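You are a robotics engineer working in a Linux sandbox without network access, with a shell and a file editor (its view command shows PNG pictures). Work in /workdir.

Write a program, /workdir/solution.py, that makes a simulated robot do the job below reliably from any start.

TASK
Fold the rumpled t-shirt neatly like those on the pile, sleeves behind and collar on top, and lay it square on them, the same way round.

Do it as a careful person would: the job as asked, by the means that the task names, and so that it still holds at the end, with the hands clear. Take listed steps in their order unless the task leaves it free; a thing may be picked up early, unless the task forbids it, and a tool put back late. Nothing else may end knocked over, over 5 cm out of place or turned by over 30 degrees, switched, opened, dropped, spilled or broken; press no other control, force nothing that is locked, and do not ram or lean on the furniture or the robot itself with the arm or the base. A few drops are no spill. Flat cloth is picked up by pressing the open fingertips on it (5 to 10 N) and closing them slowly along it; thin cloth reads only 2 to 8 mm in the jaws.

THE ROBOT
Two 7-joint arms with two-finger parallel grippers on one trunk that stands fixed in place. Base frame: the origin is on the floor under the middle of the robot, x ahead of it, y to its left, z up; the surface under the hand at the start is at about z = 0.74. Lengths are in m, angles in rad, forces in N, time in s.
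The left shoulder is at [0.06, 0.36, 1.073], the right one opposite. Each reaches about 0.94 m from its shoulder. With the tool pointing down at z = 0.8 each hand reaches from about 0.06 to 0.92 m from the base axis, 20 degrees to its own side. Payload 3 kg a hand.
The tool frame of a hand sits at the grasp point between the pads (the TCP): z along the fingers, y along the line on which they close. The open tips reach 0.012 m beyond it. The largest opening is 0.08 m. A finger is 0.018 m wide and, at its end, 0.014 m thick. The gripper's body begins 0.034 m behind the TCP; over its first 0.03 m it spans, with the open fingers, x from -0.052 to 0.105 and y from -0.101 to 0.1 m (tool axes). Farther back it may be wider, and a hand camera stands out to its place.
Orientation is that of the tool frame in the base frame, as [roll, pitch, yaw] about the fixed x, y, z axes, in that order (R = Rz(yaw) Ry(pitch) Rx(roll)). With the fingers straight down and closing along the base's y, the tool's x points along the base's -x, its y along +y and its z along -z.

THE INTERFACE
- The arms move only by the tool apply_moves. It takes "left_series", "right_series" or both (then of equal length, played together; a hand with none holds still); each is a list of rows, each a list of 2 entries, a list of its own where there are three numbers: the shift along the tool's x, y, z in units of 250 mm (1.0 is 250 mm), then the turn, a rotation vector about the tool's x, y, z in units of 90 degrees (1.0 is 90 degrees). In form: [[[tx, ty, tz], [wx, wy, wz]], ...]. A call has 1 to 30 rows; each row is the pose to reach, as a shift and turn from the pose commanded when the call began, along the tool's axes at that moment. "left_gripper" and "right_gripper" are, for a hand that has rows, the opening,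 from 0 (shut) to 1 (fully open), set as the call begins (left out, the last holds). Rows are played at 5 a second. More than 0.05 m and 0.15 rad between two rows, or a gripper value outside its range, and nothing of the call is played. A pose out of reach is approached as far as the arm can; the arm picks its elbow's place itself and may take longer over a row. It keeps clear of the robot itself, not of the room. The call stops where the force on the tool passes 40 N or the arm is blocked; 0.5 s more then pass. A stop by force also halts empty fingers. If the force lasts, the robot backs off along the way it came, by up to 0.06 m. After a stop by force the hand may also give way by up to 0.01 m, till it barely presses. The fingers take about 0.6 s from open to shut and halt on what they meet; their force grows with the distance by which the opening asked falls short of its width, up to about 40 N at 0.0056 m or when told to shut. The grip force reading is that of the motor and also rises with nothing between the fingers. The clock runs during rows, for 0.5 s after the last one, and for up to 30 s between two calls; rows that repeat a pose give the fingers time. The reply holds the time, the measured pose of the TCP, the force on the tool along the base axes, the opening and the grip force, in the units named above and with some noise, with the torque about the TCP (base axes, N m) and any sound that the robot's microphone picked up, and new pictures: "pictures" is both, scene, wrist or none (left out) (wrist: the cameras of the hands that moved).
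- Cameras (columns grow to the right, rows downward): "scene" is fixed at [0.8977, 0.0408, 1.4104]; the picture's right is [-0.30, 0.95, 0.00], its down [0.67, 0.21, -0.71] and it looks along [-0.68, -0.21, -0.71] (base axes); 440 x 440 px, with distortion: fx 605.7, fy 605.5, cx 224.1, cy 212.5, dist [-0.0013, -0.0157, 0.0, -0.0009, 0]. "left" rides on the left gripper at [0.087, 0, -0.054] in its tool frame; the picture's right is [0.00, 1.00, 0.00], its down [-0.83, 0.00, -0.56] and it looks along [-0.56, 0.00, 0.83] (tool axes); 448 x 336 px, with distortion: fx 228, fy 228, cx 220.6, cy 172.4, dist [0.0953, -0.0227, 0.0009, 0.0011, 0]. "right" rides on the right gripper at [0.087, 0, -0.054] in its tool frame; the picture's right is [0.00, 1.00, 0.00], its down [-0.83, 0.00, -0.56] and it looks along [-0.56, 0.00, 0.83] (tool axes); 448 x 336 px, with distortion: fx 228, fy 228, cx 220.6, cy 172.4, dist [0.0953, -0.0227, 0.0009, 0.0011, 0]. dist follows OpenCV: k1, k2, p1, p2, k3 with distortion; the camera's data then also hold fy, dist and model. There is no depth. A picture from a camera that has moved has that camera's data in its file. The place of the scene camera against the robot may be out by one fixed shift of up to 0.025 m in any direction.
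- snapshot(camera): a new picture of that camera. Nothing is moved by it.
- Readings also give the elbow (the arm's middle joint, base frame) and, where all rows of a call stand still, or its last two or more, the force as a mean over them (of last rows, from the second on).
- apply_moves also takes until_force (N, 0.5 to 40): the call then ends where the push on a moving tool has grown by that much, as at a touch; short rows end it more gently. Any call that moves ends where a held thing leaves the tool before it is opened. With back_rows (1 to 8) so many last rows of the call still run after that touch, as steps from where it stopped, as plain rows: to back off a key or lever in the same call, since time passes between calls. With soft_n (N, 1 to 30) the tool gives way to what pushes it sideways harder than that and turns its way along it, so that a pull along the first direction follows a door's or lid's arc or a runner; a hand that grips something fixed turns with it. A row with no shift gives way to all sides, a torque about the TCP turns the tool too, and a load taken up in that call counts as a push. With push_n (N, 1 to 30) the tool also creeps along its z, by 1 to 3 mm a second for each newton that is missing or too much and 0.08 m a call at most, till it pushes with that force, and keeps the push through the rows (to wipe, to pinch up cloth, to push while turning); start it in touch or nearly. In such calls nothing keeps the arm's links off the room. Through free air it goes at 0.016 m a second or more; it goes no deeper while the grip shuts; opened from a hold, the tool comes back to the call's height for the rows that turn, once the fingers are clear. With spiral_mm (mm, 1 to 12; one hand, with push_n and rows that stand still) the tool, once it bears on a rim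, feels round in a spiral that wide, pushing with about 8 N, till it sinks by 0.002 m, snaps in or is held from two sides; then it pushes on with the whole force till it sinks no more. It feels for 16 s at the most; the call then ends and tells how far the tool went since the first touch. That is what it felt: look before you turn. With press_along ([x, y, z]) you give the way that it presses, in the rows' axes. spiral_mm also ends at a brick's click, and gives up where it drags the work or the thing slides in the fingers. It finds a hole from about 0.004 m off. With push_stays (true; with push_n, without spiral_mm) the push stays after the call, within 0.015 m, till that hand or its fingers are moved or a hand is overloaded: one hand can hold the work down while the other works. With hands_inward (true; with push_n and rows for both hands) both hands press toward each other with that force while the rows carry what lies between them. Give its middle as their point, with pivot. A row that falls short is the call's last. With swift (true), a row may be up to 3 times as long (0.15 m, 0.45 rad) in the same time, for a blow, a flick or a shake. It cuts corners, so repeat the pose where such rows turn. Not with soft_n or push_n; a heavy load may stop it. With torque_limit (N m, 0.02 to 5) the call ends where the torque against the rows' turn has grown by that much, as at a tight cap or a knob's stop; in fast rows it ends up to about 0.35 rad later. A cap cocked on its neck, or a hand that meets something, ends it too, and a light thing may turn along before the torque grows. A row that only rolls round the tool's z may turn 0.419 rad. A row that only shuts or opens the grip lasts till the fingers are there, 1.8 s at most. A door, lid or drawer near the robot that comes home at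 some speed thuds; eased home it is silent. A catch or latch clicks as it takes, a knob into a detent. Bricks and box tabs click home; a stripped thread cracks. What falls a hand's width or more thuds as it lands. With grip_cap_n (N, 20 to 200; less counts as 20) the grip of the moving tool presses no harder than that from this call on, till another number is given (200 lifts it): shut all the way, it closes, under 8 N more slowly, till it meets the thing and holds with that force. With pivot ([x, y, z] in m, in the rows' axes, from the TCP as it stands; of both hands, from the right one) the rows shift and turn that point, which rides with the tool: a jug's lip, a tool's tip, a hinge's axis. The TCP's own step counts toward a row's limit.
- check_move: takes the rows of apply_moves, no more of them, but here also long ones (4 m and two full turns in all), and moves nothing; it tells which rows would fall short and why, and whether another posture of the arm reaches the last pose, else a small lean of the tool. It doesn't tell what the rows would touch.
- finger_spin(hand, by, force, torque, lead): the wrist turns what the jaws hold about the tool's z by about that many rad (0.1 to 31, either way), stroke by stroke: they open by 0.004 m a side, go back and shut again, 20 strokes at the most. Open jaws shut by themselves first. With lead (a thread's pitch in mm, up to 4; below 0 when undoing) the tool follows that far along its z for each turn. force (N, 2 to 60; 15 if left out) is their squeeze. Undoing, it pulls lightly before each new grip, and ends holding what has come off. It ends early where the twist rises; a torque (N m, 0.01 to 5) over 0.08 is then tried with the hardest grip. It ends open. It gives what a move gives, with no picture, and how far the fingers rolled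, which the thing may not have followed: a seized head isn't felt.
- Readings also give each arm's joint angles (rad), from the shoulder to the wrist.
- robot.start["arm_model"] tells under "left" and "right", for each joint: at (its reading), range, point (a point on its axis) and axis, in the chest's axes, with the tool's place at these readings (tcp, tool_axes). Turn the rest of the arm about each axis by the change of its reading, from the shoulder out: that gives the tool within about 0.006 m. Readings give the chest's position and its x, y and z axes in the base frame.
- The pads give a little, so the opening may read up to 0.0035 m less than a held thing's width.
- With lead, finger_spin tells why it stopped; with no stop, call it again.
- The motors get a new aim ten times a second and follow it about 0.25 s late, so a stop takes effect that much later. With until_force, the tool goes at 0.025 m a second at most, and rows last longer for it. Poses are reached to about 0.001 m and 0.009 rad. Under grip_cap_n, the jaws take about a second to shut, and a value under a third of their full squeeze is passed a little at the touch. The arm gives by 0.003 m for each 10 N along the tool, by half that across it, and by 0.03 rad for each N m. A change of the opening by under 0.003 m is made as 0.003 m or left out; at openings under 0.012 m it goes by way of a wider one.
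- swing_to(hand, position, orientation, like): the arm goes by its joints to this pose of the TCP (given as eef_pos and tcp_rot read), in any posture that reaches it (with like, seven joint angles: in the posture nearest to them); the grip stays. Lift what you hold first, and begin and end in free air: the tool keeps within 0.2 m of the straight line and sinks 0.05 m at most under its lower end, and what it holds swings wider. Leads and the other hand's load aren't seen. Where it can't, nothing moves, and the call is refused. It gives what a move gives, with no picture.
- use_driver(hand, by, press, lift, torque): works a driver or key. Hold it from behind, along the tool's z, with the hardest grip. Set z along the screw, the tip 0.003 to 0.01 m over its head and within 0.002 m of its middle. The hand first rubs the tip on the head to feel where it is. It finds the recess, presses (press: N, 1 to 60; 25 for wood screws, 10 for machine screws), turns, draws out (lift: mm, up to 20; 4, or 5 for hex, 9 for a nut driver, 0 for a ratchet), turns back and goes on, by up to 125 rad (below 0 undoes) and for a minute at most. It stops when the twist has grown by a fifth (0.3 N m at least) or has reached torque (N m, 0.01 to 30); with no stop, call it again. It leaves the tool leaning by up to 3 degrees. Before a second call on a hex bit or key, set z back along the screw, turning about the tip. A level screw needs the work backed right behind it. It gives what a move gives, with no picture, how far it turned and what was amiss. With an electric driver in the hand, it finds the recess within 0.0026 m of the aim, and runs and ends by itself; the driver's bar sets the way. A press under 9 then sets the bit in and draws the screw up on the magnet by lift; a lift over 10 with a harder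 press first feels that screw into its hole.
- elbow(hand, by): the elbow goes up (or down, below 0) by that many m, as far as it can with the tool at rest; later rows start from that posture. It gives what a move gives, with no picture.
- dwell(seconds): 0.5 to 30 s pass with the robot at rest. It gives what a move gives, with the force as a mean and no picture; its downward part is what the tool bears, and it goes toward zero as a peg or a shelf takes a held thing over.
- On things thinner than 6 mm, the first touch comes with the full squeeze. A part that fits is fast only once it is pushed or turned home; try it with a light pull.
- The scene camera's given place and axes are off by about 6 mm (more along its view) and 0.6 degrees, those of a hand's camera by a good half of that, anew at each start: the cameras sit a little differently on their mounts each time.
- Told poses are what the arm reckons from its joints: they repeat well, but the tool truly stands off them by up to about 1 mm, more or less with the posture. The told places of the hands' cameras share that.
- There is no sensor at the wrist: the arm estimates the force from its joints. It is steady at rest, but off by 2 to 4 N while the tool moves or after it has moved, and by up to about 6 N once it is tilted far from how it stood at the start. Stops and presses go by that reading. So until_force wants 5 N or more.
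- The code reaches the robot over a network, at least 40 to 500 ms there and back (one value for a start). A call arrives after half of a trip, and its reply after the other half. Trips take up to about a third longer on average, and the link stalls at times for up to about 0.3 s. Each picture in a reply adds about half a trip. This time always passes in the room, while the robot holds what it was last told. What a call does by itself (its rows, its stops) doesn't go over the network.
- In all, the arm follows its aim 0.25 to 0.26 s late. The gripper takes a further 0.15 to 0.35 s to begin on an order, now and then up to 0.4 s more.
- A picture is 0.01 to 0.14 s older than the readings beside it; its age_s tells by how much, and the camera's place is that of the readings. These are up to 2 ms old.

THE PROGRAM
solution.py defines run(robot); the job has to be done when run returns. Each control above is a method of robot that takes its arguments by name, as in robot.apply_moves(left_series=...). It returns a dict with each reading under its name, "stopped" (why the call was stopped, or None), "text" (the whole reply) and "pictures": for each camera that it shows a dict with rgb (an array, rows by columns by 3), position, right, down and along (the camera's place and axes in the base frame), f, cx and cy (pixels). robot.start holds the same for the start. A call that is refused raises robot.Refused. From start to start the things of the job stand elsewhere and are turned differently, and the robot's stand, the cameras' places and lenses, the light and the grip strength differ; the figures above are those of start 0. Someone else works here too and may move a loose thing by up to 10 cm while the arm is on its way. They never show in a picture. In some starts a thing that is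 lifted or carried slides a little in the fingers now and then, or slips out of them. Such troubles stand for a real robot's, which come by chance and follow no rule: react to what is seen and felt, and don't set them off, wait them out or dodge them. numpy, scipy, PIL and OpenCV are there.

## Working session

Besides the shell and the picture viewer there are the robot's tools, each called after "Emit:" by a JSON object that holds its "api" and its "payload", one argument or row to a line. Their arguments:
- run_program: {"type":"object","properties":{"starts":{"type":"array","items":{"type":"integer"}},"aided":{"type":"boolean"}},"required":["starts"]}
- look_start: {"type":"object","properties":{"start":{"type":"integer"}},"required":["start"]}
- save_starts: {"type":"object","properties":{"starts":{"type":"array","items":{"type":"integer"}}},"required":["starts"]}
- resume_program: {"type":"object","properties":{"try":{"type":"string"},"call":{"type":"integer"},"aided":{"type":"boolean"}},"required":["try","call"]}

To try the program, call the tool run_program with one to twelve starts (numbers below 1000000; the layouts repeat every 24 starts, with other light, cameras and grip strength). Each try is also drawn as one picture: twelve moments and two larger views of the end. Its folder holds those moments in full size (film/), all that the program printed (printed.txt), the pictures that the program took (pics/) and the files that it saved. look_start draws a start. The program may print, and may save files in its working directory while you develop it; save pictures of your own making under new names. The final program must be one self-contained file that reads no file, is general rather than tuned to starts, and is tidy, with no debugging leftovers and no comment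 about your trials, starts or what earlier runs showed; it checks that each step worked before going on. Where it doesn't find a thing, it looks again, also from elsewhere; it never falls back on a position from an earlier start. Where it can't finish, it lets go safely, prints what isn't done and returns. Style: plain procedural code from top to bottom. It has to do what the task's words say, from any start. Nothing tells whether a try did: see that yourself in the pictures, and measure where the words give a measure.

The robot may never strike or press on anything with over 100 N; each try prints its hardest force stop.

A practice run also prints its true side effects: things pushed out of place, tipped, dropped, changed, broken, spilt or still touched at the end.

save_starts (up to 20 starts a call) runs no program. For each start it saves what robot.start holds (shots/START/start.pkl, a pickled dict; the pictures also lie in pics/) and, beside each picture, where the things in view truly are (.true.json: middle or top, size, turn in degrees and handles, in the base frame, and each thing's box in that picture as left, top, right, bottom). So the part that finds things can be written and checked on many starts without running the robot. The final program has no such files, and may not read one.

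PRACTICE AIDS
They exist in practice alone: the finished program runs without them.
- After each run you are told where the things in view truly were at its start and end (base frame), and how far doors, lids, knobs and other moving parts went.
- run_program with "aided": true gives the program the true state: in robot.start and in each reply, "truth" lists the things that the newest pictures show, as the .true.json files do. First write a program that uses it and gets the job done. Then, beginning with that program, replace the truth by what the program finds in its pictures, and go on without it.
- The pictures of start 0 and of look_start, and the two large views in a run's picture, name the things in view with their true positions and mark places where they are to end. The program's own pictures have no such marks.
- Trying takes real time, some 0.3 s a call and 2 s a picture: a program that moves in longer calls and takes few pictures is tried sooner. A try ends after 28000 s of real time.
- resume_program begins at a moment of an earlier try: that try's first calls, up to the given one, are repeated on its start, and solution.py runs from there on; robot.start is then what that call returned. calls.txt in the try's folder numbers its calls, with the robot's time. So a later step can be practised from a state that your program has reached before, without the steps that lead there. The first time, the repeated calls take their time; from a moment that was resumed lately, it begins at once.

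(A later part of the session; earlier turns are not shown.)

```bash
cd /workdir; cat dev/p3_steps.py
```

```text
# ---------------------------------------------------------------- looking round

SLANT = 16                     # the shirt is laid out with its collar this far to the left, so that the left arm passes the right hand


def pile_shape(pic, z):
    """Middle, collar heading, width and length of the pile's outline at that height, and the middle of its print."""
    top = map_of(pic, z)
    mask = dyed(top)
    found = [c for c in outlines(patches(mask)) if "pile" not in S or np.linalg.norm(c.mean(0) - S["pile"]["middle"]) < 0.2]
    prints = [cv2.erode(raster(c).astype(np.uint8), np.ones((7, 7))).astype(bool) & ~mask for c in found]
    if not found or max(p.sum() for p in prints) < 200:
        raise Trouble("the pile is not in view")
    best = int(np.argmax([p.sum() for p in prints]))
    printed = GRID[prints[best]].mean(0)
    middle, size, angle = cv2.minAreaRect(found[best].astype(np.float32))
    angle += 90 * (size[1] > size[0])
    angle += 180 * (along(angle) @ (printed - middle) > 0)
    return dict(middle=np.array(middle), angle=wrap(angle), width=min(size), length=max(size), printed=printed,
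                print_area=prints[best].sum() * RES ** 2, outline=found[best])


def view_pile():
    travel({"left": parking("left"), "right": view_pose(S["pile"]["middle"], 0.45, 4)})
    return picture("right")


def measure_pile(pic):
    top = S["pile"]["top"]
    S["pile"] = dict(pile_shape(pic, top - 0.008), top=top)
    S["pile"]["printed"], S["pile"]["print_area"] = (pile_shape(pic, top)[key] for key in ("printed", "print_area"))
    log("pile", {k: np.round(v, 4).tolist() for k, v in S["pile"].items() if k != "outline"})  #DEV


def survey():
    """Finds the table's height and near edge, the pile, and a place to work."""
    for xy in ([0.58, -0.15], [0.6, -0.45], [0.7, 0.0]):
        travel({"left": parking("left"), "right": view_pose(xy, 0.56, 14)})
        first = picture("right")
        try:
            middle = pile_shape(first, S["table"] + 0.05)["middle"]
            break
        except Trouble:
            continue
    else:
        raise Trouble("the pile was not found")
    top = map_of(first, S["table"])
    grey = cv2.GaussianBlur(top.astype(np.float32).mean(-1), (0, 0), 1.5)
    col, row = to_px(middle + [0, 0.2]).astype(int)
    strip = np.median(grey[row:, col - 40:col + 40], axis=1)
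    S["near"] = X1 - (row + np.argmax(strip < 0.6 * np.median(strip[:60]))) * RES
    room = cv2.distanceTransform((~dyed(top)).astype(np.uint8), cv2.DIST_L2, 5) * RES
    bare = GRID[(room > 0.13) & (GRID[..., 0] > max(0.34, S["near"] + 0.04)) & (GRID[..., 1] > middle[1]) & (GRID[..., 1] < 0.2)]
    spot = bare[np.argmin(np.linalg.norm(bare - middle - [-0.15, 0.25], axis=1))]
    S["table"] = height_at(spot, S["table"])
    S["pile"] = dict(middle=middle)
    second = view_pile()
    seen = [pile_shape(pic, S["table"])["printed"] for pic in (first, second)]
    a, b = [(pic["position"][:2] - s) / (pic["position"][2] - S["table"]) for pic, s in zip((first, second), seen)]
    height = (seen[1] - seen[0]) @ (a - b) / ((a - b) @ (a - b))
    S["pile"]["top"] = height_at(pile_shape(second, S["table"] + height)["middle"], S["table"] + height + 0.005)
    measure_pile(second)
    S["aside"] = max(0.02, pile_side() + 0.25)
    S["bench"] = np.array([*([max(S["near"] + 0.04, 0.365), S["aside"]] + LENGTH * along(SLANT)), SLANT])
    S["shirt"] = place(S["bench"], [0, 0.24])
    log("table", S["table"], "near", S["near"], "bench", S["bench"])  #DEV


def pile_frame():
    pile = S["pile"]
    return np.array([*(pile["middle"] + along(pile["angle"]) * (FOLDED - pile["length"] / 2)), pile["angle"]])


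def pile_box(margin):
    w, l = S["pile"]["width"] / 2 + margin, FOLDED + margin
    return place(pile_frame(), [[-w, -margin], [w, -margin], [w, l], [-w, l]])


def pile_side():
    """The y of the pile's left side."""
    return pile_box(0.0)[:, 1].max()


def look(hand, xy, also=None):
    """The shirt on the table: its outline, where its print shows, and whether the picture cuts it off."""
    travel({**(also or {}), hand: view_pose(xy, 0.56, 14)})
    pic = picture(hand)
    eye, box = pic["position"], pile_box(0.016)
    shadow = eye[:2] + (box - eye[:2]) * (eye[2] - S["table"]) / (eye[2] - S["pile"]["top"])
    top = map_of(pic, S["table"] + 0.004)
    mask = dyed(top) & ~raster(cv2.convexHull(np.vstack([box, shadow]).astype(np.float32))[:, 0])
    found = outlines(bridged(top, patches(mask)))
    if not found:
        raise Trouble("the shirt is not in view")
    cloth = raster(found[0]).astype(np.uint8)
    bright = top.sum(-1) > np.median(top[cloth > 0].sum(-1))
    return dict(outline=found[0], printed=(cv2.erode(cloth, np.ones((7, 7))) > 0) & ~mask & bright,
                cut=(top.sum(-1)[cv2.dilate(cloth, np.ones((7, 7))) > 0] == 0).sum() > 20)


def find_shirt():
    """Looks for the shirt with both hands free, from several places if need be."""
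    xy = S["shirt"]
    for shift in ([0.15, 0.3], [0.15, -0.4], [-0.1, 0.2], [0, 0]):
        hand = "left" if xy[1] > -0.15 else "right"
        try:
            view = look(hand, xy, {OTHER[hand]: parking(OTHER[hand])})
        except Trouble:
            xy = place(S["bench"], [0, 0.24]) + shift
            continue
        xy = S["shirt"] = np.clip(view["outline"].mean(0), [0.45, -0.5], [0.85, 0.6])
        if not view["cut"]:
            return view
    S["pile"]["covered"] = True
    raise Trouble("the shirt was not found")


# ---------------------------------------------------------------- taking hold

def body(q, margin=0.0):
    """The corners of the gripper body's underside."""
    x0, x1, y = -0.052 - margin, 0.105 + margin, 0.101 + margin
    return np.array([[x0, -y, -0.034], [x1, -y, -0.034], [x1, y, -0.034], [x0, y, -0.034]]) @ axes(q).T + q[:3]


def overlap(a, b):
    return cv2.intersectConvexConvex(a[:, :2].astype(np.float32), b[:, :2].astype(np.float32))[0] > 1e-6


def flat_pose(hand, xy, yaw):
    """A pose with both fingertips on the table."""
    return tip_pose(hand, xy, S["table"], yaw, about=along(yaw + 90))


def grasps(hand, xy, closing, turn=0.0):
    """Free poses at xy with their bodies; the best close nearest to that heading and leave the wrist room for the turn."""
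    options = []
    for off in range(-180, 180, 10):
        q = flat_pose(hand, xy, closing + 90 + off)
        strain = max(abs(q[3] - easy_yaw(hand, xy)), abs(q[3] + turn - easy_yaw(hand, xy)))
        room = body(q, 0.008)
        if (in_reach(hand, q) and abs(q[3] - easy_yaw(hand, xy)) < 150 and body(q)[:, 2].min() > S["table"] + 0.008
                and not overlap(room, pile_box(0.0))):
            options.append((min(abs(off), 180 - abs(off)) ** 2 / 30 + 0.8 * lean_of(q) + 0.1 * strain + 10 * max(0, strain - 135), q, room))
    return options


def cheapest(options):
    return min(options, key=lambda option: option[0])[1] if options else None


def grasp_pose(hand, xy, closing, avoid=None):
    return cheapest([o for o in grasps(hand, xy, closing) if avoid is None or not overlap(o[2], body(avoid, 0.008))])


def grasp_pair(left, right, turn):
    lefts, rights = grasps("left", *left, turn), grasps("right", *right, turn)
    return cheapest([(a[0] + b[0], {"left": a[1], "right": b[1]}) for a in lefts for b in rights if not overlap(a[2], b[2])])


def shut(hands):
    """Closes the pressed fingertips along the cloth; those that stand on the bare table would jam, and are eased off it."""
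    on_cloth = [hand for hand in hands if at(hand)[2] > S["table"] + TIP + 0.0012]
    if on_cloth:
        play({hand: [at(hand)] * 2 for hand in on_cloth}, {hand: 0 for hand in on_cloth}, push_n=7)
    if on_cloth != hands or S["now"]["stopped"] or min(S["now"][hand + "_grasp_force"] for hand in hands) < 5:
        for ease in (0.0026, 0.0012, 0.0012):
            if play({hand: [raised(at(hand), 0.0012 if hand in on_cloth else ease)] * 6 for hand in hands}, {hand: 0 for hand in hands}):
                break


def pinch(poses, opening=0.04, clear=0.014):
    """Presses the open fingertips on the cloth and closes them along it."""
    hands = sorted(poses, key=lambda hand: SIDE[hand] * at(hand)[1])
    swing_all({hand: raised(poses[hand], 0.2) for hand in hands})
    if len(hands) == 2 and np.linalg.norm((poses["left"] - poses["right"])[:2]) < 0.15:
        through([{hand: raised(poses[hand], 0.09) for hand in hands}])
        drop_elbow("right")
    for _ in range(2):
        through([{hand: raised(backed(poses[hand], clear), up) for hand in hands} for up in (0.035, 0)],
                grip={hand: opening / 0.08 for hand in hands})
        press(hands)
        shut(hands)
        hands = [hand for hand in hands if not holds(hand)]
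        if not hands:
            return
    raise Trouble("the fingers caught no cloth")


def let_go(hands, opening=0.04):
    move({hand: raised(at(hand), 0.10) for hand in hands}, grip={hand: opening / 0.08 for hand in hands}, wait=5)


def tip_of(outline, way, inset=0.015):
    """A spot just inside the outline's farthest point that way, and the heading across that tip."""
    p = outline[np.argmax(outline @ way)]
    inward = unit(unit(outline[np.linalg.norm(outline - p, axis=1) < 0.04].mean(0) - p) - way)
    return p + inset * inward, heading(inward) + 90


# ---------------------------------------------------------------- opening the shirt out

def draw_out(hand):
    """Lifts the held shirt clear and lays it out in a line towards the hand's own side."""
    s, z = SIDE[hand], S["table"]
    x, y, yaw = max(0.5, S["near"] + 0.24), max(0.0, pile_side() + 0.33), -70 * s
    move({hand: [raised(at(hand), 0.15), pose([x, y - 0.08 * s], z + 0.56, yaw), pose([x, y - 0.15 * s], z + 0.50, yaw),
                 pose([x, y + 0.24 * s], z + 0.06, yaw)], OTHER[hand]: [above_things(OTHER[hand]), parking(OTHER[hand])]})


def lay(end, way, depth, widest):
    """Lifts the shirt by both hands, draws it taut and lays it down trailing, with the hands going that way to end."""
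    left, right = at("left"), at("right")
    middle, span = (left + right)[:2] / 2, np.linalg.norm((left - right)[:2])
    angle, final = 90 + wrap(heading(left - right) - 90), 90 + wrap(2 * way) / 2
    yaws = {hand: at(hand)[3] - angle for hand in HANDS}

    def pair(centre, up, angle, span):
        poses = {}
        for hand in HANDS:
            xy = centre + SIDE[hand] * along(angle) * span / 2
            easy = easy_yaw(hand, xy)
            poses[hand] = tip_pose(hand, xy, S["table"] + up, np.clip(yaws[hand] + angle, easy - 135, easy + 135))
        return poses

    for back in np.arange(depth + 0.05, 0.2, -0.01):
        start = end - back * along(way)
        if all(in_reach(hand, q) and lean_of(q) < 50 for hand, q in pair(start, depth + 0.04, final, max(span, widest)).items()):
            break
    through([pair(middle + (start - middle) * t, 0.12 + (depth - 0.08) * min(1, 1.5 * t), angle + (final - angle) * t, span)
             for t in (0, 1 / 3, 2 / 3, 1)])
    if widest > span + 0.005:
        firm = all(S["now"][hand + "_grasp_force"] > 10 for hand in HANDS)
        go(pair(start, depth + 0.04, final, widest if firm else max(span, 0.9 * widest)), step=0.005, until_force=5)
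        tips = [at(hand)[:3] + TIP * axes(at(hand))[:, 2] for hand in HANDS]
        span = max(span, np.linalg.norm(tips[0] - tips[1]) - 0.008)
    log("span", round(span, 3), "back", round(back, 2))  #DEV
    check_hold(HANDS)
    through([pair(end - along(way) * b, up, final, span) for b, up in ((back - 0.02, depth), (0.06, 0.05), (0, 0.015))])
    let_go(HANDS)
    S["shirt"] = end - along(way) * (0.45 * depth)


def untangle(hand, grasp, enough):
    """Takes the shirt by its farthest tip, hand over hand, till the hands are far enough apart on it; lays it out so."""
    travel({OTHER[hand]: parking(OTHER[hand])})
    pinch({hand: grasp}, 0.045, 0.018)
    for count in range(7):
        draw_out(hand)
        check_hold([hand])
        held, other = at(hand)[:2], OTHER[hand]
        outline = look(other, held - [0, 0.39 * SIDE[hand]])["outline"]
        far = outline[np.argmax(np.linalg.norm(outline - held, axis=1))]
        log("length", round(np.linalg.norm(far - held), 3))  #DEV
        grasp = grasp_pose(other, *tip_of(outline, unit(far - held)), avoid=at(hand))
        if grasp is None:
            raise Trouble("the other hand cannot get at the shirt")
        pinch({other: grasp}, 0.045)
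        if np.linalg.norm(far - held) > (enough if count < 4 else 0.39) or count == 6:
            break
        let_go([hand])
        hand = other
    lay(np.array([max(0.42, S["near"] + 0.06), max(0.0, pile_side() + 0.36)]), 180, 0.32, 0.55)


def shows_print(view, fit):
    """Whether the chest shows print; with the collar towards the robot, the top may be folded over and does not count."""
    v = 0.06 if abs(fit["frame"][2]) < 130 else 0.16
    chest = raster(place(fit["frame"], [[-0.07, v], [0.07, v], [0.07, 0.21], [-0.07, 0.21]])) & raster(view["outline"])
    return (view["printed"] & chest).sum() > 0.02 * chest.sum() + 20


def corner_spots(outline, frame):
    """Where to pinch, and along which heading, at those corners that the outline shows; by name and side of the pattern."""
    spots = {}
    for side, s in SIDE.items():
        uv = unplace(frame, outline) * [s, 1]
        gap = np.linalg.norm(uv - HALF[9], axis=1)
        if gap.min() < 0.08:
            near = uv[gap < gap.min() + 0.05]
            spots["hem", side] = place(frame, (near[np.argmax(near.sum(1))] - [0.027, 0.015]) * [s, 1]), frame[2] - s * 90
        gap = np.linalg.norm(uv - [0.15, 0.054], axis=1)
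        if gap.min() < 0.05:
            spots["shoulders", side] = place(frame, (uv[np.argmin(gap)] - [0.007, -0.013]) * [s, 1]), frame[2] - s * 62
    return spots


def cuffs(view, fit, face_up, done):
    """The cuffs that can be made out, the plainest first, each with the hand of its own side."""
    outline = view["outline"]
    if fit["sure"]:
        tips = {side: tip_of(outline, along(fit["frame"][2] + 75 * s), 0.018) for side, s in SIDE.items()}
        gaps = {side: np.linalg.norm(tips[side][0] - place(fit["frame"], HALF[6] * [s, 1])) for side, s in SIDE.items()}
        return [(side if face_up else OTHER[side], tips[side]) for side in sorted(HANDS, key=gaps.get) if gaps[side] < 0.09]
    if fit["cover"] < 0.38 or done[-1:] not in (["untangle"], ["turn"]):
        return []
    # Laid down by a hem corner and a shoulder, the shirt has one blunt end, whose far corner is a cuff.
    side = max(HANDS, key=lambda side: np.ptp(outline[SIDE[side] * outline[:, 1] > max(SIDE[side] * outline[:, 1]) - 0.06, 0]))
    face_up = view["printed"].sum() * RES ** 2 > 0.3 * S["pile"]["print_area"]
    return [(side if face_up else OTHER[side], tip_of(outline, along(56 * SIDE[side]), 0.015))]


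def spread(view, fit, face_up, done):
    """One step towards a shirt that lies flat and face up on the bench; done lists the earlier steps."""
    outline, spots = view["outline"], corner_spots(view["outline"], fit["frame"])
    lays = {"shoulders": (place(S["bench"], [0, 0.07]), SLANT, 0.40, 0.31)}
    if S["bench"][0] < 0.845:                      # farther out, the arms are too short to lay it by the hem
        lays["hem"] = (place(S["bench"], [0, LENGTH - 0.015]), SLANT + 180, 0.42, 0.26)
    stuck = len(done) > 4 and not {"untangle", "turn", "fold"} & set(done[-4:])
    second = done[-1:] if face_up else ["shoulders"]
    for name in sorted(lays, key=lambda name: name in second) if fit["sure"] and not stuck else ():
        # A shirt that lies face down with its hem far off is turned over by the same move.
        left, right = (spots.get((name, hand if face_up else OTHER[hand])) for hand in HANDS)
        if not left or not right or np.linalg.norm(left[0] - right[0]) < 0.2 or abs(wrap(heading(left[0] - right[0]) - 90)) > 75:
            continue
        poses = grasp_pair(left, right, wrap(90 + SLANT - heading(left[0] - right[0])))
        if poses:
            done.append(name)
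            print("Laying the shirt out by its", name)
            pinch(poses)
            return lay(*lays[name])
    # Held by a cuff in the hand of its own side, and by the far hem corner in the other, the shirt comes to lie face up.
    starts = [("turn", *cuff) for cuff in cuffs(view, fit, face_up, done) if done[-3:] != ["turn"] * 3]
    for count in done.count("untangle") + np.arange(8):
        starts += [("untangle", hand, tip_of(outline, along(73 + 135 * count), 0.02)) for hand in (HANDS if count % 2 else HANDS[::-1])]
    for name, hand, spot in starts:
        grasp = grasp_pose(hand, *spot)
        if grasp is not None:
            done.append(name)
            print("Turning the shirt face up" if name == "turn" else "Untangling the shirt")
            return untangle(hand, grasp, 0.38 if name == "turn" else 0.425)
    raise Trouble("no hand can get at the shirt")


# ---------------------------------------------------------------- folding

def flat_frame(view, fit):
    """The shirt's frame if it lies flat enough to be folded, else None."""
    if fit["cover"] < 0.8 or abs(wrap(fit["frame"][2] - SLANT)) > 13 or np.linalg.norm((fit["frame"] - S["bench"])[:2]) > 0.09:
        return None
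    outline = view["outline"]
    neck, misfit = neck_of(outline, fit["frame"])
    uv = unplace(fit["frame"], outline)
    waist = place(fit["frame"], [np.mean([crossing(uv, 1, v).mean() for v in (0.32, 0.35, 0.38)]), 0.35])
    frame = np.array([*neck, heading(neck - waist)])
    uv = unplace(frame, outline)
    hem = np.array([crossing(uv, 0, u)[1] for u in (-0.09, 0, 0.09)])
    width = np.array([np.ptp(crossing(uv, 1, v)) for v in (0.25, 0.31, 0.38)])
    shoulders = np.array([crossing(uv, 0, u)[0] for u in (-0.1, 0.1)])
    printed = view["printed"].sum() * RES ** 2 / S["pile"]["print_area"]
    log("flat?", *(np.round(x, 3).tolist() for x in (frame, misfit, hem, width, shoulders, printed)), "print at", np.round(unplace(frame, GRID[view["printed"]].mean(0)), 3))  #DEV
    good = (misfit < 0.007 and hem.min() > 0.393 and np.ptp(hem) < 0.028 and all(width > [0.28, 0.275, 0.25])
            and abs(shoulders - 0.026).max() < 0.018 and printed > 0.88)
    return frame if good else None


def fold_line(v):
    """How far from the middle the sides are folded; less at the hem, whose flaps spread when it is turned under."""
    return np.interp(v, [0.04, 0.41], [0.082, 0.078])


def tuck(frame, outline, s, drag):
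    """Lifts the shirt along the fold line on side s, so that the side and its sleeve hang down, and lays it back on them."""
    uv, (u0, u1) = unplace(frame, outline), s * fold_line([0, LENGTH])
    ends = place(frame, [[u0, crossing(uv, 0, u0)[0] + 0.022], [u1, crossing(uv, 0, u1)[1] - 0.02]])
    axis = heading(ends[0] - ends[1])
    pinch({"left": flat_pose("left", ends[0], axis + 180), "right": flat_pose("right", ends[1], axis)}, 0.036, 0.012)
    slack = 0.372 - np.linalg.norm(ends[0] - ends[1])
    out, taut = along(axis + 90 * s), np.clip(slack / 2, 0.004, 0.012) * along(axis)
    held = {hand: at(hand) + [*(SIDE[hand] * taut), 0, 0, 0, 0] for hand in HANDS}

    def path(*stages):
        return {hand: [q + [*(out * shift), up, 0, 0, 0] for shift, up in stages] for hand, q in held.items()}

    go(path((-0.03, 0.06), (-0.09, 0.125), (-0.15, 0.16)), step=0.025)
    if not all(holds(hand) and at(hand)[2] > held[hand][2] + 0.11 for hand in HANDS):
        raise Trouble("the side was not lifted")
    move(path((-0.10, 0.115), (drag / 2 - 0.05, 0.06), (drag - 0.024, 0.025), (drag - 0.012, 0.008)), step=0.025)
    let_go(HANDS, 0.032)


STATIONS = np.arange(0.06, 0.40, 0.03)


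def sides_of(outline, frame):
    """The right and the left edge (u) at each station down the shirt."""
    uv = unplace(frame, outline)
    return median_filter([crossing(uv, 1, v) for v in STATIONS], (3, 1), mode="nearest").T


def moved(frame, offsets, share=1.0):
    """The frame laid along a line that is given by its u at each station."""
    slope, offset = np.polyfit(STATIONS, offsets, 1)
    return np.array([*place(frame, [share * offset, 0]), frame[2] - np.degrees(slope)])


def fold_sides(frame, outline):
    """Folds both sides behind; gives the strip's frame and outline."""
    tuck(moved(frame, 0 * STATIONS - 0.004), outline, -1, 0.02)
    outline = find_shirt()["outline"]
    frame = np.array([*neck_of(outline, frame)[0], frame[2]])
    stray = sides_of(outline, frame)[0] + fold_line(STATIONS) + 0.002
    log("edge", np.round(stray, 3).tolist(), np.round(frame, 3).tolist())  #DEV
    if np.ptp(stray) > 0.035 or abs(stray[0]) > 0.02:
        raise Trouble("the first side did not fold straight")
    frame = moved(frame, stray, 0.4)
    tuck(frame, outline, 1, 0.008)
    view = find_shirt()
    outline = view["outline"]
    neck, misfit = neck_of(outline, frame)
    frame = np.array([*neck, frame[2]])
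    frame = moved(frame, sides_of(outline, frame).mean(0))
    edges, uv, off_centre = sides_of(outline, frame), unplace(frame, outline), unplace(frame, neck)[0]
    log("strip", np.round(frame, 3).tolist(), "neck off", round(off_centre, 3), "misfit", round(misfit, 4), "v", np.round([uv[:, 1].min(), uv[:, 1].max()], 3),  #DEV
        "print at", np.round(unplace(frame, GRID[view["printed"]].mean(0)), 3), round(view["printed"].sum() * RES ** 2 / S["pile"]["print_area"], 2), (edges * 1000).astype(int).tolist())  #DEV
    if abs(abs(edges) - fold_line(STATIONS) - 0.002).max() > 0.02 or abs(off_centre) > 0.02 or abs(uv[:, 1].max() - LENGTH) > 0.025:
        raise Trouble("the sides did not fold straight")
    return frame, outline


def lay_on_pile(frame, outline):
    """Lifts the strip by its middle, so that it hangs in two, and lays it on the pile with the collar's half on top."""
    measure_pile(view_pile())
    pile, top, fold, last = pile_frame(), S["pile"]["top"], FOLDED + 0.001, FOLDED - 0.017
    frame = np.array([*place(frame, [crossing(unplace(frame, outline), 1, fold).mean(), 0]), frame[2]])
    outward = 34 * along(heading(pile[:2] - shoulder("left")[:2]) - 90)
    apart, level = -26 * along(frame[2]), -26 * along(pile[2])

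    # The hands lean apart to make room, and draw the cloth between them taut once they have it.
    def pair(frame, v, z, left_lean, right_lean=22, taut=0.004):
        return {"left": tip_pose("left", place(frame, [left_u + taut, v]), z, frame[2] - 90, left_lean),
                "right": tip_pose("right", place(frame, [-0.035 - taut, v]), z, frame[2] + 90, right_lean * along(frame[2]))}

    # They pinch well inside the edges, where they hold the folded sides shut; the left one goes farther out
    # only where its arm would be too short to bring the collar to the pile's far edge.
    for left_u in (0.035, 0.045, 0.055, 0.06):
        poses = ((v, pair(pile, v, top + 0.208, outward)["left"]) for v in np.arange(0.004, 0.14, 0.002))
        first = next((v for v, q in poses if in_reach("left", q) and lean_of(q) < 68), 0.14)
        if first < 0.015:
            break
    log("first", first, "grip", left_u)  #DEV
    pinch(pair(frame, fold, S["table"], apart, 27, 0), 0.06, 0.02)
    through([pair(frame, fold - on, S["table"] + up, apart, 27)
             for on, up in ((0, 0.015), (0.10, 0.135), (0.16, 0.245), (0.12, 0.33))], step=0.025)
    check_hold(HANDS)
    S["pile"]["covered"] = True
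    through([pair(pile, first + 0.004, top + 0.255, outward)], step=0.025, hold=3)
    check_hold(HANDS)
    path = ((first, 0.208, outward), ((first + last) / 2, 0.109, outward), (last - 0.017, 0.036, level), (last, 0.02, level))
    through([pair(pile, v, top + up, lean) for v, up, lean in path], step=0.025)
    let_go(HANDS, 0.036)


def creased_area(pic, z, outline, off):
    """How much of the folded shirt's plain top, outside the collar and the print, shows the shading of creases."""
    top = map_of(pic, z)
    collar = place(pile_frame(), off + [[-0.072, -0.05], [0.072, -0.05], [0.072, 0.045], [0, 0.075], [-0.072, 0.045]])
    plain = (shrunk(raster(outline) & dyed(top), 0.008) & ~raster(collar)).astype(np.float32)
    shade = top[..., 1:].astype(np.float32).sum(-1) * plain
    fine, broad = (cv2.GaussianBlur(shade, (0, 0), s) / (cv2.GaussianBlur(plain, (0, 0), s) + 1e-6) for s in (1, 4))
    return (plain * (abs(fine - broad) > 0.05 * broad)).sum() * RES ** 2


def lies_square():
    """Whether the shirt lies smooth and square on the pile, with its print over the print below."""
    pic, pile = view_pile(), S["pile"]
    z = pile["top"] + 0.02
    outline, seen = pile_shape(pic, z)["outline"], pile_shape(pic, z + 0.008)
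    uv = unplace(pile_frame(), outline)
    off = unplace(pile_frame(), seen["printed"]) - unplace(pile_frame(), pile["printed"]) + [0, 0.02]
    shown, creased = seen["print_area"] / pile["print_area"], creased_area(pic, z, outline, off)
    print(f"On the pile: {100 * np.ptp(uv[:, 0]):.1f} x {100 * np.ptp(uv[:, 1]):.1f} cm, {100 * off[0]:.1f} cm to the left, "
          f"{100 * off[1]:.1f} cm short, {shown:.0%} of the print shows, {1e4 * creased:.0f} square cm creased.")
    return (abs(uv[:, 0]).max() < 0.112 and np.ptp(uv[:, 0]) < 0.208 and -0.015 < uv[:, 1].min() and abs(uv[:, 1].max() - FOLDED) < 0.016
            and abs(off[0]) < 0.017 and abs(off[1]) < 0.021 and shown > 0.87 and creased < 0.0019)


# ---------------------------------------------------------------- the whole job

LAST_REFOLD, GIVE_UP = 700, 1500        # robot time (s) after which an untidy fold is left as it is, and after which all ends


def clear_pile():
    """Takes the shirt off the pile again, if it is felt to lie there."""
    pile = S["pile"]
    travel({"left": parking("left"), "right": above_things("right")})
    if height_at(pile["middle"], pile["top"] + 0.03) > pile["top"] + 0.003:
        pinch({"right": tip_pose("right", pile["middle"], pile["top"] + 0.01, 0)}, 0.05, 0.035)
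        move({"right": raised(at("right"), 0.42)})
        draw_out("right")
        check_hold(["right"])
        let_go(["right"])
        S["shirt"] = at("right")[:2] + [0, 0.18]
    pile["covered"] = False


def set_down():
    """Gets the shirt out of the hands and onto the table after a step has gone wrong."""
    holding = sorted((hand for hand in HANDS if holds(hand) and at(hand)[2] > S["table"] + 0.07), key=lambda hand: -at(hand)[2])
    try:
        if holding:
            play({OTHER[holding[0]]: [at(OTHER[holding[0]])] * 4}, {OTHER[holding[0]]: 1})
            travel({OTHER[holding[0]]: parking(OTHER[holding[0]])})
            draw_out(holding[0])
    except Trouble:
        pass
    go({hand: above_things(hand) for hand in HANDS}, grip={hand: 0.5 for hand in HANDS}, wait=5)


def job():
    """Spreads, folds and piles the shirt; it begins again where a step fails or the result is not neat."""
    survey()
    done = []
    while len(done) < 80 and S["now"]["clock"] < GIVE_UP:
        try:
            if S["pile"].get("covered"):
                clear_pile()
            view = find_shirt()
            fit = fit_pattern(view["outline"])
            face_up = shows_print(view, fit)
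            log("fit", *(np.round(fit[k], 3) for k in ("frame", "score", "outside", "cover")), "up" if face_up else "down")  #DEV
            frame = flat_frame(view, fit) if face_up else None
            if frame is None:
                spread(view, fit, face_up, done)
                continue
            done.append("fold")
            print("Folding the shirt")
            lay_on_pile(*fold_sides(frame, view["outline"]))
            if lies_square():
                return "The shirt lies folded on the pile."
            if S["now"]["clock"] > LAST_REFOLD:
                return "Not done: the shirt lies folded on the pile, but not quite neatly."
        except Trouble as trouble:
            print("Trying again:", trouble)
            done.append("trouble")
            set_down()
    return "Not done: the shirt could not be folded and piled."


def run(robot):
    S.update(robot=robot, now=robot.start, table=0.74, aside=0.0)
    S["aim"] = {hand: measured(hand) for hand in HANDS}
    try:
        outcome = job()
    except (Trouble, robot.Refused) as trouble:
        outcome = f"Not done: the shirt is not folded and piled, because {trouble}."
    for hand in HANDS:
        go({hand: [above_things(hand), parking(hand)]}, grip={hand: 1})
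    print(outcome)
```

```bash
cd /workdir; cat dev/p1_motion.py
```

```text
"""Folds the rumpled t-shirt like those on the pile and lays it on them.

The robot finds the pile and the table, opens the shirt out till it lies flat and face up, folds each side with its
sleeve behind, lifts the strip by its middle and lays it on the pile. A hand's camera checks every step.
"""
import cv2
import numpy as np
from scipy.ndimage import median_filter
from scipy.spatial.transform import Rotation as Rot

HANDS = ("left", "right")
SIDE = {"left": 1.0, "right": -1.0}
OTHER = {"left": "right", "right": "left"}
DOWN = np.diag([-1.0, 1.0, -1.0])
TIP = 0.012                    # the fingertips reach this far beyond the TCP
S = {}                         # the robot, its newest readings, and what is known of the room


class Trouble(Exception):
    """A step did not work."""


# ---------------------------------------------------------------- arms
# A pose is [x, y, z, yaw, lean about x, lean about y] (m, degrees); all angles 0 is fingers down, camera towards the robot.

def unit(v):
    return np.asarray(v, float) / max(np.linalg.norm(v), 1e-9)


def heading(v):
    return float(np.degrees(np.arctan2(v[1], v[0])))


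def along(angle):
    return np.array([np.cos(np.radians(angle)), np.sin(np.radians(angle))])


def wrap(angle):
    return (angle + 180) % 360 - 180


def pose(xy, z, yaw, lean=(0, 0)):
    return np.array([xy[0], xy[1], z, yaw, lean[0], lean[1]], float)


def axes(q):
    return (Rot.from_rotvec([q[4], q[5], 0], degrees=True) * Rot.from_euler("z", q[3], degrees=True)).as_matrix() @ DOWN


def shoulder(hand):
    return np.array([0.06, 0.36 * SIDE[hand], 1.073])


def easy_yaw(hand, xy):
    """The yaw in the middle of the last joint's range."""
    return heading(np.asarray(xy[:2]) - shoulder(hand)[:2]) - 45 * SIDE[hand]


def stretch_of(hand, q):
    """Distance from shoulder to wrist; the arm manages 0.215 to 0.719 m."""
    z = axes(q)[:, 2]
    c = q[:3] - 0.207 * z - shoulder(hand)
    return np.hypot(c @ z, np.linalg.norm(c - (c @ z) * z) - 0.088)


def lean_of(q):
    return np.linalg.norm(q[4:])


def in_reach(hand, q):
    return 0.245 < stretch_of(hand, q) < 0.695 + 0.0003 * lean_of(q)


def reachable(hand, q, about=None):
    """The pose, leant (about the given axis, if any) no more than the arm needs to get there."""
    out = unit(q[:2] - shoulder(hand)[:2])
    way = np.array([out[1], -out[0]])
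    if about is not None:
        way = about * np.sign(about @ way + 1e-9)
    q = q.copy()
    for _ in range(90):
        if in_reach(hand, q) or lean_of(q) > 67:
            break
        q[4:] += way if stretch_of(hand, q) > 0.5 else -way
    return q


def tip_pose(hand, xy, z, yaw, lean=(0, 0), about=None):
    """The pose with the fingertips at that place."""
    easy = easy_yaw(hand, xy)
    q = pose(xy, z, easy + wrap(yaw - easy), lean)
    for _ in range(2):
        q[:3] = [*xy, z] - TIP * axes(q)[:, 2]
        q = reachable(hand, q, about)
    return q


def measured(hand):
    p = np.array(S["now"][hand + "_eef_pos"], float)
    R = Rot.from_euler("xyz", S["now"][hand + "_tcp_rot"]).as_matrix()
    lean = unit(np.cross([0, 0, -1], R[:, 2])) * np.degrees(np.arccos(np.clip(-R[2, 2], -1, 1)))
    yaw = heading(Rot.from_rotvec(-lean, degrees=True).apply(-R[:, 0]))
    middle = easy_yaw(hand, p)
    return pose(p, p[2], middle + wrap(yaw - middle), lean)


def at(hand):
    return S["aim"][hand].copy()


def raised(q, dz):
    return q + [0, 0, dz, 0, 0, 0]


def backed(q, distance):
    return q - [*(distance * axes(q)[:, 2]), 0, 0, 0]


def turn_between(a, b):
    return Rot.from_matrix(axes(a).T @ axes(b)).as_rotvec()


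def play(rows, grip=None, **options):
    """Plays rows of poses, one list for each hand; False if the arms were stopped or fell short."""
    for i in range(0, len(next(iter(rows.values()))), 30):
        call = dict(options)
        for hand, path in rows.items():
            base = at(hand)
            call[hand + "_series"] = [[(axes(base).T @ (q - base)[:3] / 0.25).tolist(),
                                       (turn_between(base, q) / (np.pi / 2)).tolist()] for q in path[i:i + 30]]
            if grip and hand in grip and i == 0:
                call[hand + "_gripper"] = float(grip[hand])
        try:
            S["now"] = S["robot"].apply_moves(**call)
        except S["robot"].Refused as refusal:
            raise Trouble(str(refusal)) from None
        arrived = not S["now"]["stopped"]
        for hand, path in rows.items():
            want, got = path[i:i + 30][-1], measured(hand)
            miss, twist = np.linalg.norm((want - got)[:3]), np.linalg.norm(turn_between(want, got))
            S["aim"][hand] = want if miss < 0.007 and twist < 0.04 and not S["now"]["stopped"] and "push_n" not in options else got
            arrived &= miss < 0.025 and twist < 0.2
        note(rows, i, arrived, options)  #DEV
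        if not arrived:
            return False
    return True


def go(goals, grip=None, step=0.045, wait=0, hold=0, **options):
    """Moves the hands in step through their way points; wait and hold are rows at rest before and after."""
    goals = {hand: np.atleast_2d(g) for hand, g in goals.items()}
    legs = max(len(g) for g in goals.values())
    rows = {hand: [at(hand)] * (wait + 1) for hand in goals}
    for k in range(legs):
        ends = {hand: (rows[hand][-1], g[min(k, len(g) - 1)]) for hand, g in goals.items()}
        ends = {hand: (a, reachable(hand, b)) for hand, (a, b) in ends.items()}
        n = max(max(np.linalg.norm((b - a)[:3]) / step, np.linalg.norm((b - a)[3:]) / 8.2) for a, b in ends.values())
        for n in range(max(1, int(np.ceil(n))), 400):
            leg = {hand: [a] + [reachable(hand, a + (b - a) * j / n) for j in range(1, n + 1)] for hand, (a, b) in ends.items()}
            if all(np.linalg.norm(turn_between(a, b)) < 0.147 for path in leg.values() for a, b in zip(path, path[1:])):
                break
        for hand in goals:
            rows[hand] += leg[hand][1:]
    return play({hand: path[1:] + path[-1:] * hold for hand, path in rows.items()}, grip, **options)


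def move(goals, **options):
    if not go(goals, **options):
        raise Trouble(S["now"]["stopped"] or "an arm fell short")


def through(stages, **options):
    """Moves through stages, each of which has a pose for every moving hand."""
    move({hand: [stage[hand] for stage in stages] for hand in stages[0]}, **options)


def swing(hand, q):
    """Takes an empty hand to the pose by its joints, into the plain posture: elbow up, and no joint wound round."""
    out = np.radians(heading(q[:2] - shoulder(hand)[:2]))
    plain = [-SIDE[hand] * out, 0.3, 0, 2.0, 0, 0.8, SIDE[hand] * np.radians(q[3] - easy_yaw(hand, q)) - np.pi / 4]
    try:
        S["now"] = S["robot"].swing_to(hand=hand, position=q[:3].tolist(), like=[float(angle) for angle in plain],
                                       orientation=Rot.from_matrix(axes(q)).as_euler("xyz").tolist())
    except S["robot"].Refused as refusal:
        log("REFUSED", hand, np.round(q, 2), str(refusal)[:300])  #DEV
        return go({hand: q})
    S["aim"][hand] = measured(hand)
    note({hand: [q]}, 0, not S["now"]["stopped"], {})  #DEV
    return not S["now"]["stopped"]


def swing_all(goals):
    """Swings the hands one by one; one that is held up tries again after the other."""
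    for hand in [hand for hand, q in goals.items() if not swing(hand, reachable(hand, q))]:
        if not swing(hand, reachable(hand, goals[hand])):
            raise Trouble(S["now"]["stopped"] or "an arm fell short")


def drop_elbow(hand):
    """Swings the elbow out to the shoulder's height, which turns the wrist away from the other arm."""
    try:
        S["now"] = S["robot"].elbow(hand=hand, by=float(min(-0.02, shoulder(hand)[2] + 0.02 - S["now"][hand + "_elbow"][2])))
        note({h: [at(h)] for h in HANDS}, 0, not S["now"]["stopped"], {})  #DEV
    except S["robot"].Refused as refusal:
        print(refusal)


def above_things(hand):
    return raised(at(hand), max(0, S["table"] + 0.16 - at(hand)[2]))


def parking(hand):
    y = 0.42 + S["aside"] if hand == "left" else -0.42
    return pose([0.36, y], S["table"] + 0.40, -45 * SIDE[hand])


def travel(goals):
    """Takes empty hands up, opens them and brings them to those poses."""
    if not go({hand: [above_things(hand), q] for hand, q in goals.items()}, grip={hand: 1 for hand in goals}, hold=1):
        swing_all(goals)


def holds(hand):
    return 0.0008 < S["now"][hand + "_width"] < 0.02


def check_hold(hands):
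    if not all(holds(hand) for hand in hands):
        raise Trouble("the shirt slipped")


def press(hands):
    """Lets the fingertips creep down till they bear on something."""
    for _ in range(8):
        before = {hand: at(hand)[2] for hand in hands}
        play({hand: [raised(at(hand), -0.001)] * 6 for hand in hands}, push_n=7.5)
        hands = [hand for hand in hands if before[hand] - at(hand)[2] > 0.002
                 and not (at(hand)[2] < S["table"] + TIP + 0.007 and S["now"][hand + "_ft_force"][2] > 5)]
        if not hands:
            return


def height_at(xy, guess):
    """Feels for the surface there."""
    move({"right": [tip_pose("right", xy, guess + up, 0) for up in (0.15, 0.018)]}, grip={"right": 0.4})
    press(["right"])
    height = at("right")[2] - TIP + 0.001
    move({"right": raised(at("right"), 0.1)})
    return height
```

```bash
cd /workdir; cat dev/mock.py; cat dev/tidy.py; cat dev/meas.py; cat dev/fin.py
```

```text
import sys, os, pickle, inspect, glob, numpy as np, cv2
os.makedirs('/workdir/tmp/mock',exist_ok=True); os.chdir('/workdir/tmp/mock')
sys.path.insert(0,'/workdir/dev'); import kin
G={}; exec(open('/workdir/solution.py').read(),G)
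from scipy.spatial.transform import Rotation as Rot
PILES={0:(.487,-.442),1:(.587,-.442),3:(.487,-.342),4:(.437,-.242),5:(.537,-.292),6:(.537,-.192),11:(.437,-.192),13:(.587,-.342),14:(.537,-.392),17:(.437,-.492),18:(.637,-.392)}
place,PAT,S=G['place'],G['PATTERN'],G['S']
PRINT=np.array([[-.05,.07],[.05,.07],[.05,.19],[-.05,.19]])
class Robot:
    class Refused(Exception): pass
    def __init__(s,k):
        s.start=pickle.load(open(f'/workdir/shots/{k}/start.pkl','rb')); s.pile=np.array(PILES[k]); s.t=0; s.msgs=[]
        s.p={h:np.array(s.start[h+'_eef_pos']) for h in G['HANDS']}; s.R={h:Rot.from_euler('xyz',s.start[h+'_tcp_rot']).as_matrix() for h in G['HANDS']}
        s.g={h:1 for h in G['HANDS']}; a=np.linspace(0,6.28,30); s.shirt=s.pile+[0.04,0.39]+0.11*np.c_[np.cos(a),np.sin(a)]; s.pr=None; s.onpile=False; s.lean=0
    def apply_moves(s,**k):
        who=[f.function for f in inspect.stack()[1:8]]; stopped=None; fz=0
        for h in G['HANDS']:
            if h+'_series' not in k: continue
            rows=k[h+'_series']; assert 1<=len(rows)<=30; n=len(rows); p0,R0=s.p[h],s.R[h]; s.g[h]=k.get(h+'_gripper',s.g[h]); assert 0<=s.g[h]<=1
            for t,w in rows:
                p=p0+R0@np.array(t)*.25; R=R0@Rot.from_rotvec(np.array(w)*np.pi/2).as_matrix()
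                if np.linalg.norm(p-s.p[h])>(.15 if k.get('swift') else .05) or Rot.from_matrix(s.R[h].T@R).magnitude()>.15: s.msgs.append(f'ROWLIMIT {who}')
                z=R[:,2]; c=p-.207*z-G['shoulder'](h); st=np.hypot(c@z,np.linalg.norm(c-(c@z)*z)-.088)
                if not .215<st<.719: s.msgs.append(f'REACH {h} {st:.3f} {np.round(p,2)} {[w for w in who if w not in ("play","go","move","through","job","run")][:2]}')
                floor=.815 if abs(p[:2]-s.pile).max()<.08 else .752
                if p[2]<floor: p[2]=floor; fz=6
                s.p[h],s.R[h]=p,R
        s.t+=n*.2+1
        g=kin.gaps(*[kin.ik(h,s.p[h],s.R[h]) for h in G['HANDS']])[0]
        if g[0]<(.135 if 'lay_on_pile' in who else .13): s.msgs.append(f'GAP {g} {[w for w in who if w not in ("play","go","move","through","job","run")][:3]}')
        r=dict(stopped=stopped,clock=s.t,text='')
        for h in G['HANDS']: r.update({h+'_eef_pos':s.p[h].tolist(),h+'_tcp_rot':Rot.from_matrix(s.R[h]).as_euler('xyz').tolist(),h+'_ft_force':[0,0,fz],h+'_width':max(.003,.08*s.g[h]),h+'_grasp_force':40,h+'_elbow':[0,0,0],h+'_joint angles':[0]})
        L={f.function:f.frame.f_locals for f in inspect.stack()[1:9]}
        if 'draw_out' in who and 'untangle' in who:
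            h=L['draw_out']['hand']; sd=G['SIDE'][h]; s.shirt=s.p[h][:2]+np.array([[0,0],[.06,-.3*sd],[0,-(.36 if h=='right' else .46)*sd],[-.06,-.3*sd]]); s.pr=None
        if 'let_go' in who:
            l,rr=s.p['left'][:2],s.p['right'][:2]
            def by(A,B,poly,pr):
                f=np.array([0,0,G['heading'](l-rr)-G['heading'](np.subtract(A,B))-90]); f[:2]=(l+rr)/2-place(f,(np.array(A)+B)/2)
                s.f=f; s.shirt=place(f,poly); s.pr=place(f,PRINT) if pr else None
            if 'lay' in who and 'untangle' in who:
                s.n=getattr(s,'n',0)+1; by([.145,.42],[-.23,.12],np.array([p for p in PAT if p[1]<.12+(.23+p[0])*.8+.03]),s.n>1)
            elif 'lay' in who:
                n=L['spread']['name']
                if n=='side': by([.225,.12],[.125,.417],PAT,True)
                elif n=='hem': by([.125,.417],[-.125,.417],PAT,True)
                else: by([.15,.07],[-.15,.07],PAT,True)
            elif 'tuck' in who:
                sd=L['tuck']['s']; uv=G['unplace'](s.f,s.shirt); uv=G['resample'](uv)[0]; uv[:,0]=sd*np.minimum(sd*uv[:,0],G['fold_line'](uv[:,1])+.002); s.f[:2]=place(s.f,[sd*L['tuck']['drag'],0]); s.shirt=place(s.f,uv); s.pr=place(s.f,PRINT)
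            elif 'lay_on_pile' in who: s.shirt=None; s.pr=None
        return r
    def swing_to(s,hand,position,orientation,like):
        s.p[hand]=np.array(position); s.R[hand]=Rot.from_euler('xyz',orientation).as_matrix(); s.t+=2.5
        return s.apply_moves(**{hand+'_series':[[[0,0,0],[0,0,0]]]})
    def elbow(s,hand,by): return s.apply_moves(**{hand+'_series':[[[0,0,0],[0,0,0]]]})
    def snapshot(s,camera):
        R=s.R[camera]; pic=dict(s.start['pictures'][camera]); pic.update(position=s.p[camera]+R@[.087,0,-.054],right=R@[0,1,0],down=R@[-.829,0,-.559],along=R@[-.559,0,.829],dist=[0]*5)
        im=np.full((336,448,3),50,np.uint8)
        def poly(xy,z,col):
            d=np.c_[xy,np.full(len(xy),z)]-pic['position']; w=np.maximum(d@pic['along'],.02)
            cv2.fillPoly(im,[np.round(np.c_[d@pic['right']/w*pic['f']+pic['cx'],d@pic['down']/w*pic['fy']+pic['cy']]).astype(np.int32)],col)
        poly(s.pile+[[-.23,-.18],[.47,-.18],[.47,1.2],[-.23,1.2]],.74,(200,200,200))
        if s.shirt is not None: poly(s.shirt,.744,(30,120,120))
        if s.pr is not None: poly(s.pr,.744,(230,230,220))
        pf=np.array([s.pile[0]+.1145,s.pile[1],0])
        poly(place(pf,[[-.09,.013],[.09,.013],[.09,.229],[-.09,.229]]),.795,(30,120,120)); poly(place(pf,PRINT),.8,(230,230,220))
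        pic['rgb']=im; return dict(pictures={camera:pic})
G['LAST_REFOLD']=0; G['GIVE_UP']=400
for k in (map(int,sys.argv[1].split(',')) if len(sys.argv)>1 else PILES):
    L=[]; G['print']=lambda *a: L.append(' '.join(map(str,a))[:26])
    S.clear(); r=Robot(k); G['run'](r)
    print(k,'t',round(r.t),L); print('   ',*list(dict.fromkeys(r.msgs))[:5],sep='\n    ') if r.msgs else 0
src=''.join(l for f in ('p1_motion','p2_vision','p3_steps') for l in open(f'/workdir/dev/{f}.py') if '#DEV' not in l)
compile(src,'solution.py','exec'); open('/workdir/solution.py','w').write(src)
"""meas.py RUNS: edges of each placed shirt in the pile's frame, and of the strip before it"""
import sys; runs=sys.argv[1].split(','); __name__='x'
exec(open('/workdir/dev/fin.py').read().replace("args=sys.argv[1:];",""))
rows=[]
for run in runs:
  for dd in sorted(glob.glob(f'/workdir/runs/{run}_*')):
    s,c,P=pile_pics(dd); lefts=sorted(glob.glob(dd+'/pics/*_left.png'))
    for (f0,p0),(f1,p1) in zip(P[1::2],P[2::2]):
        S.clear(); S.update(table=0.7415,pile=dict(middle=c,top=0.7985)); measure_pile(p0); pf=pile_frame(); z=0.8185
        own=unplace(pf,S['pile']['outline'])
        out=pile_shape(p1,z)['outline']; uv=unplace(pf,out); seen=pile_shape(p1,z+.008)
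        vs=np.arange(0.05,0.205,0.01); E=np.array([crossing(uv,1,v) for v in vs])
        fill=area_of(out)/np.prod(cv2.minAreaRect(out.astype(np.float32))[1])
        pu=unplace(pf,seen['printed'])[0]-unplace(pf,S['pile']['printed'])[0]
        fl=[f for f in lefts if f<f0][-1]; pic=getpic(fl); travel=lambda *a,**k:None; picture=lambda *a:pic
        view=look('left',[.5,0]); o=view['outline']; m,sz,a=cv2.minAreaRect(o.astype(np.float32)); a=wrap(2*(a+90*(sz[1]>sz[0])))/2
        fr=np.array([*(m+along(a)*max(sz)/2),a]); neck=neck_of(o,fr)[0]; fr=np.array([*neck,a]); fr=moved(fr,sides_of(o,fr).mean(0)); ed=sides_of(o,fr)
        spu=unplace(fr,GRID[view['printed']].mean(0))[0]
        r=[uv[:,0].min(),np.median(E[:,0]),E[-3:,0].mean(),E[-3:,1].mean(),np.median(E[:,1]),uv[:,0].max(),pu,uv[:,1].min(),uv[:,1].max(),unplace(fr,neck)[0],spu,*(ed[1]-ed[0])[[0,5,11]],np.ptp(own[:,0])]
        rows.append(r); print(s,f1[-13:-10],' '.join(f'{1000*x:5.0f}' for x in r),f'fill {fill:.2f} pile {area_of(S["pile"]["outline"])/S["pile"]["width"]/S["pile"]["length"]:.2f}')
print('          Rmax  Rmed  Rbot  Lbot  Lmed  Lmax print  vmin  vmax  neck sprnt  wtop  wmid  whem pileW')
print('mean   ',' '.join(f'{1000*x:5.0f}' for x in np.mean(rows,0))); print('std    ',' '.join(f'{1000*x:5.0f}' for x in np.std(rows,0)))
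"""fin.py RUN[,RUN] COLS PX: top views of every placement, from pics/, with the true pile outline"""
import sys,json; args=sys.argv[1:]; sys.argv=['x']
exec(open('/workdir/dev/lib.py').read())
from PIL import Image
PILES={}
for ks,p in (((0,7),(.487,-.442)),((1,2,23),(.587,-.442)),((3,),(.487,-.342)),((4,),(.437,-.242)),((5,10,15,19,22),(.537,-.292)),((6,9,16),(.537,-.192)),((8,),(.437,-.292)),((11,),(.437,-.192)),((12,),(.487,-.192)),((13,),(.587,-.342)),((14,20),(.537,-.392)),((17,),(.437,-.492)),((18,),(.637,-.392)),((21,),(.487,-.242))):
    for k in ks: PILES[k]=np.array(p)
def getpic(f):
    j=json.load(open(f[:-4]+'.json')); d={k:np.array(v) if isinstance(v,list) else v for k,v in j.items()}; d['rgb']=np.array(Image.open(f).convert('RGB')); return d
def pile_pics(dd):
    s=int(dd.split('start')[-1]); c=PILES[s%24]
    P=[(f,getpic(f)) for f in sorted(glob.glob(dd+'/pics/*_right.png'))]
    return s,c,[(f,p) for f,p in P if abs(p['position'][2]-1.19)<0.02 and abs(p['position'][1]-c[1])<0.04]
if __name__=='__main__':
  ims=[]
  for run in args[0].split(','):
    for dd in sorted(glob.glob(f'/workdir/runs/{run}_*')):
        s,c,P=pile_pics(dd)
        for f,p in (P[2::2] if len(args)<4 else P[:1]+P[2::2]):
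            top=map_of(p,0.815); k=3; cc=to_px(c).astype(int)
            im=cv2.resize(top[cc[1]-75:cc[1]+75,cc[0]-72:cc[0]+72],None,fx=k,fy=k,interpolation=cv2.INTER_CUBIC)
            im=np.clip(im*(235/max(np.percentile(im,85),60)),0,255).astype(np.uint8)[:,:,::-1].copy()
            Q=lambda xy:((to_px(xy)-cc+[72,75]+0.5)*k).astype(np.int32)
            cv2.polylines(im,[Q(c+np.array([[-.1145,-.0945],[.1145,-.0945],[.1145,.0945],[-.1145,.0945]]))],True,(0,0,255),1)
            cv2.putText(im,f"{s} {f.split('/')[-1][:3]}",(2,22),0,0.8,(0,0,255),2)
            ims.append(cv2.resize(im,None,fx=int(args[2])/450,fy=int(args[2])/450,interpolation=cv2.INTER_AREA))
  mont(ims,'/workdir/tmp/m.png',int(args[1]),int(args[2]))
```

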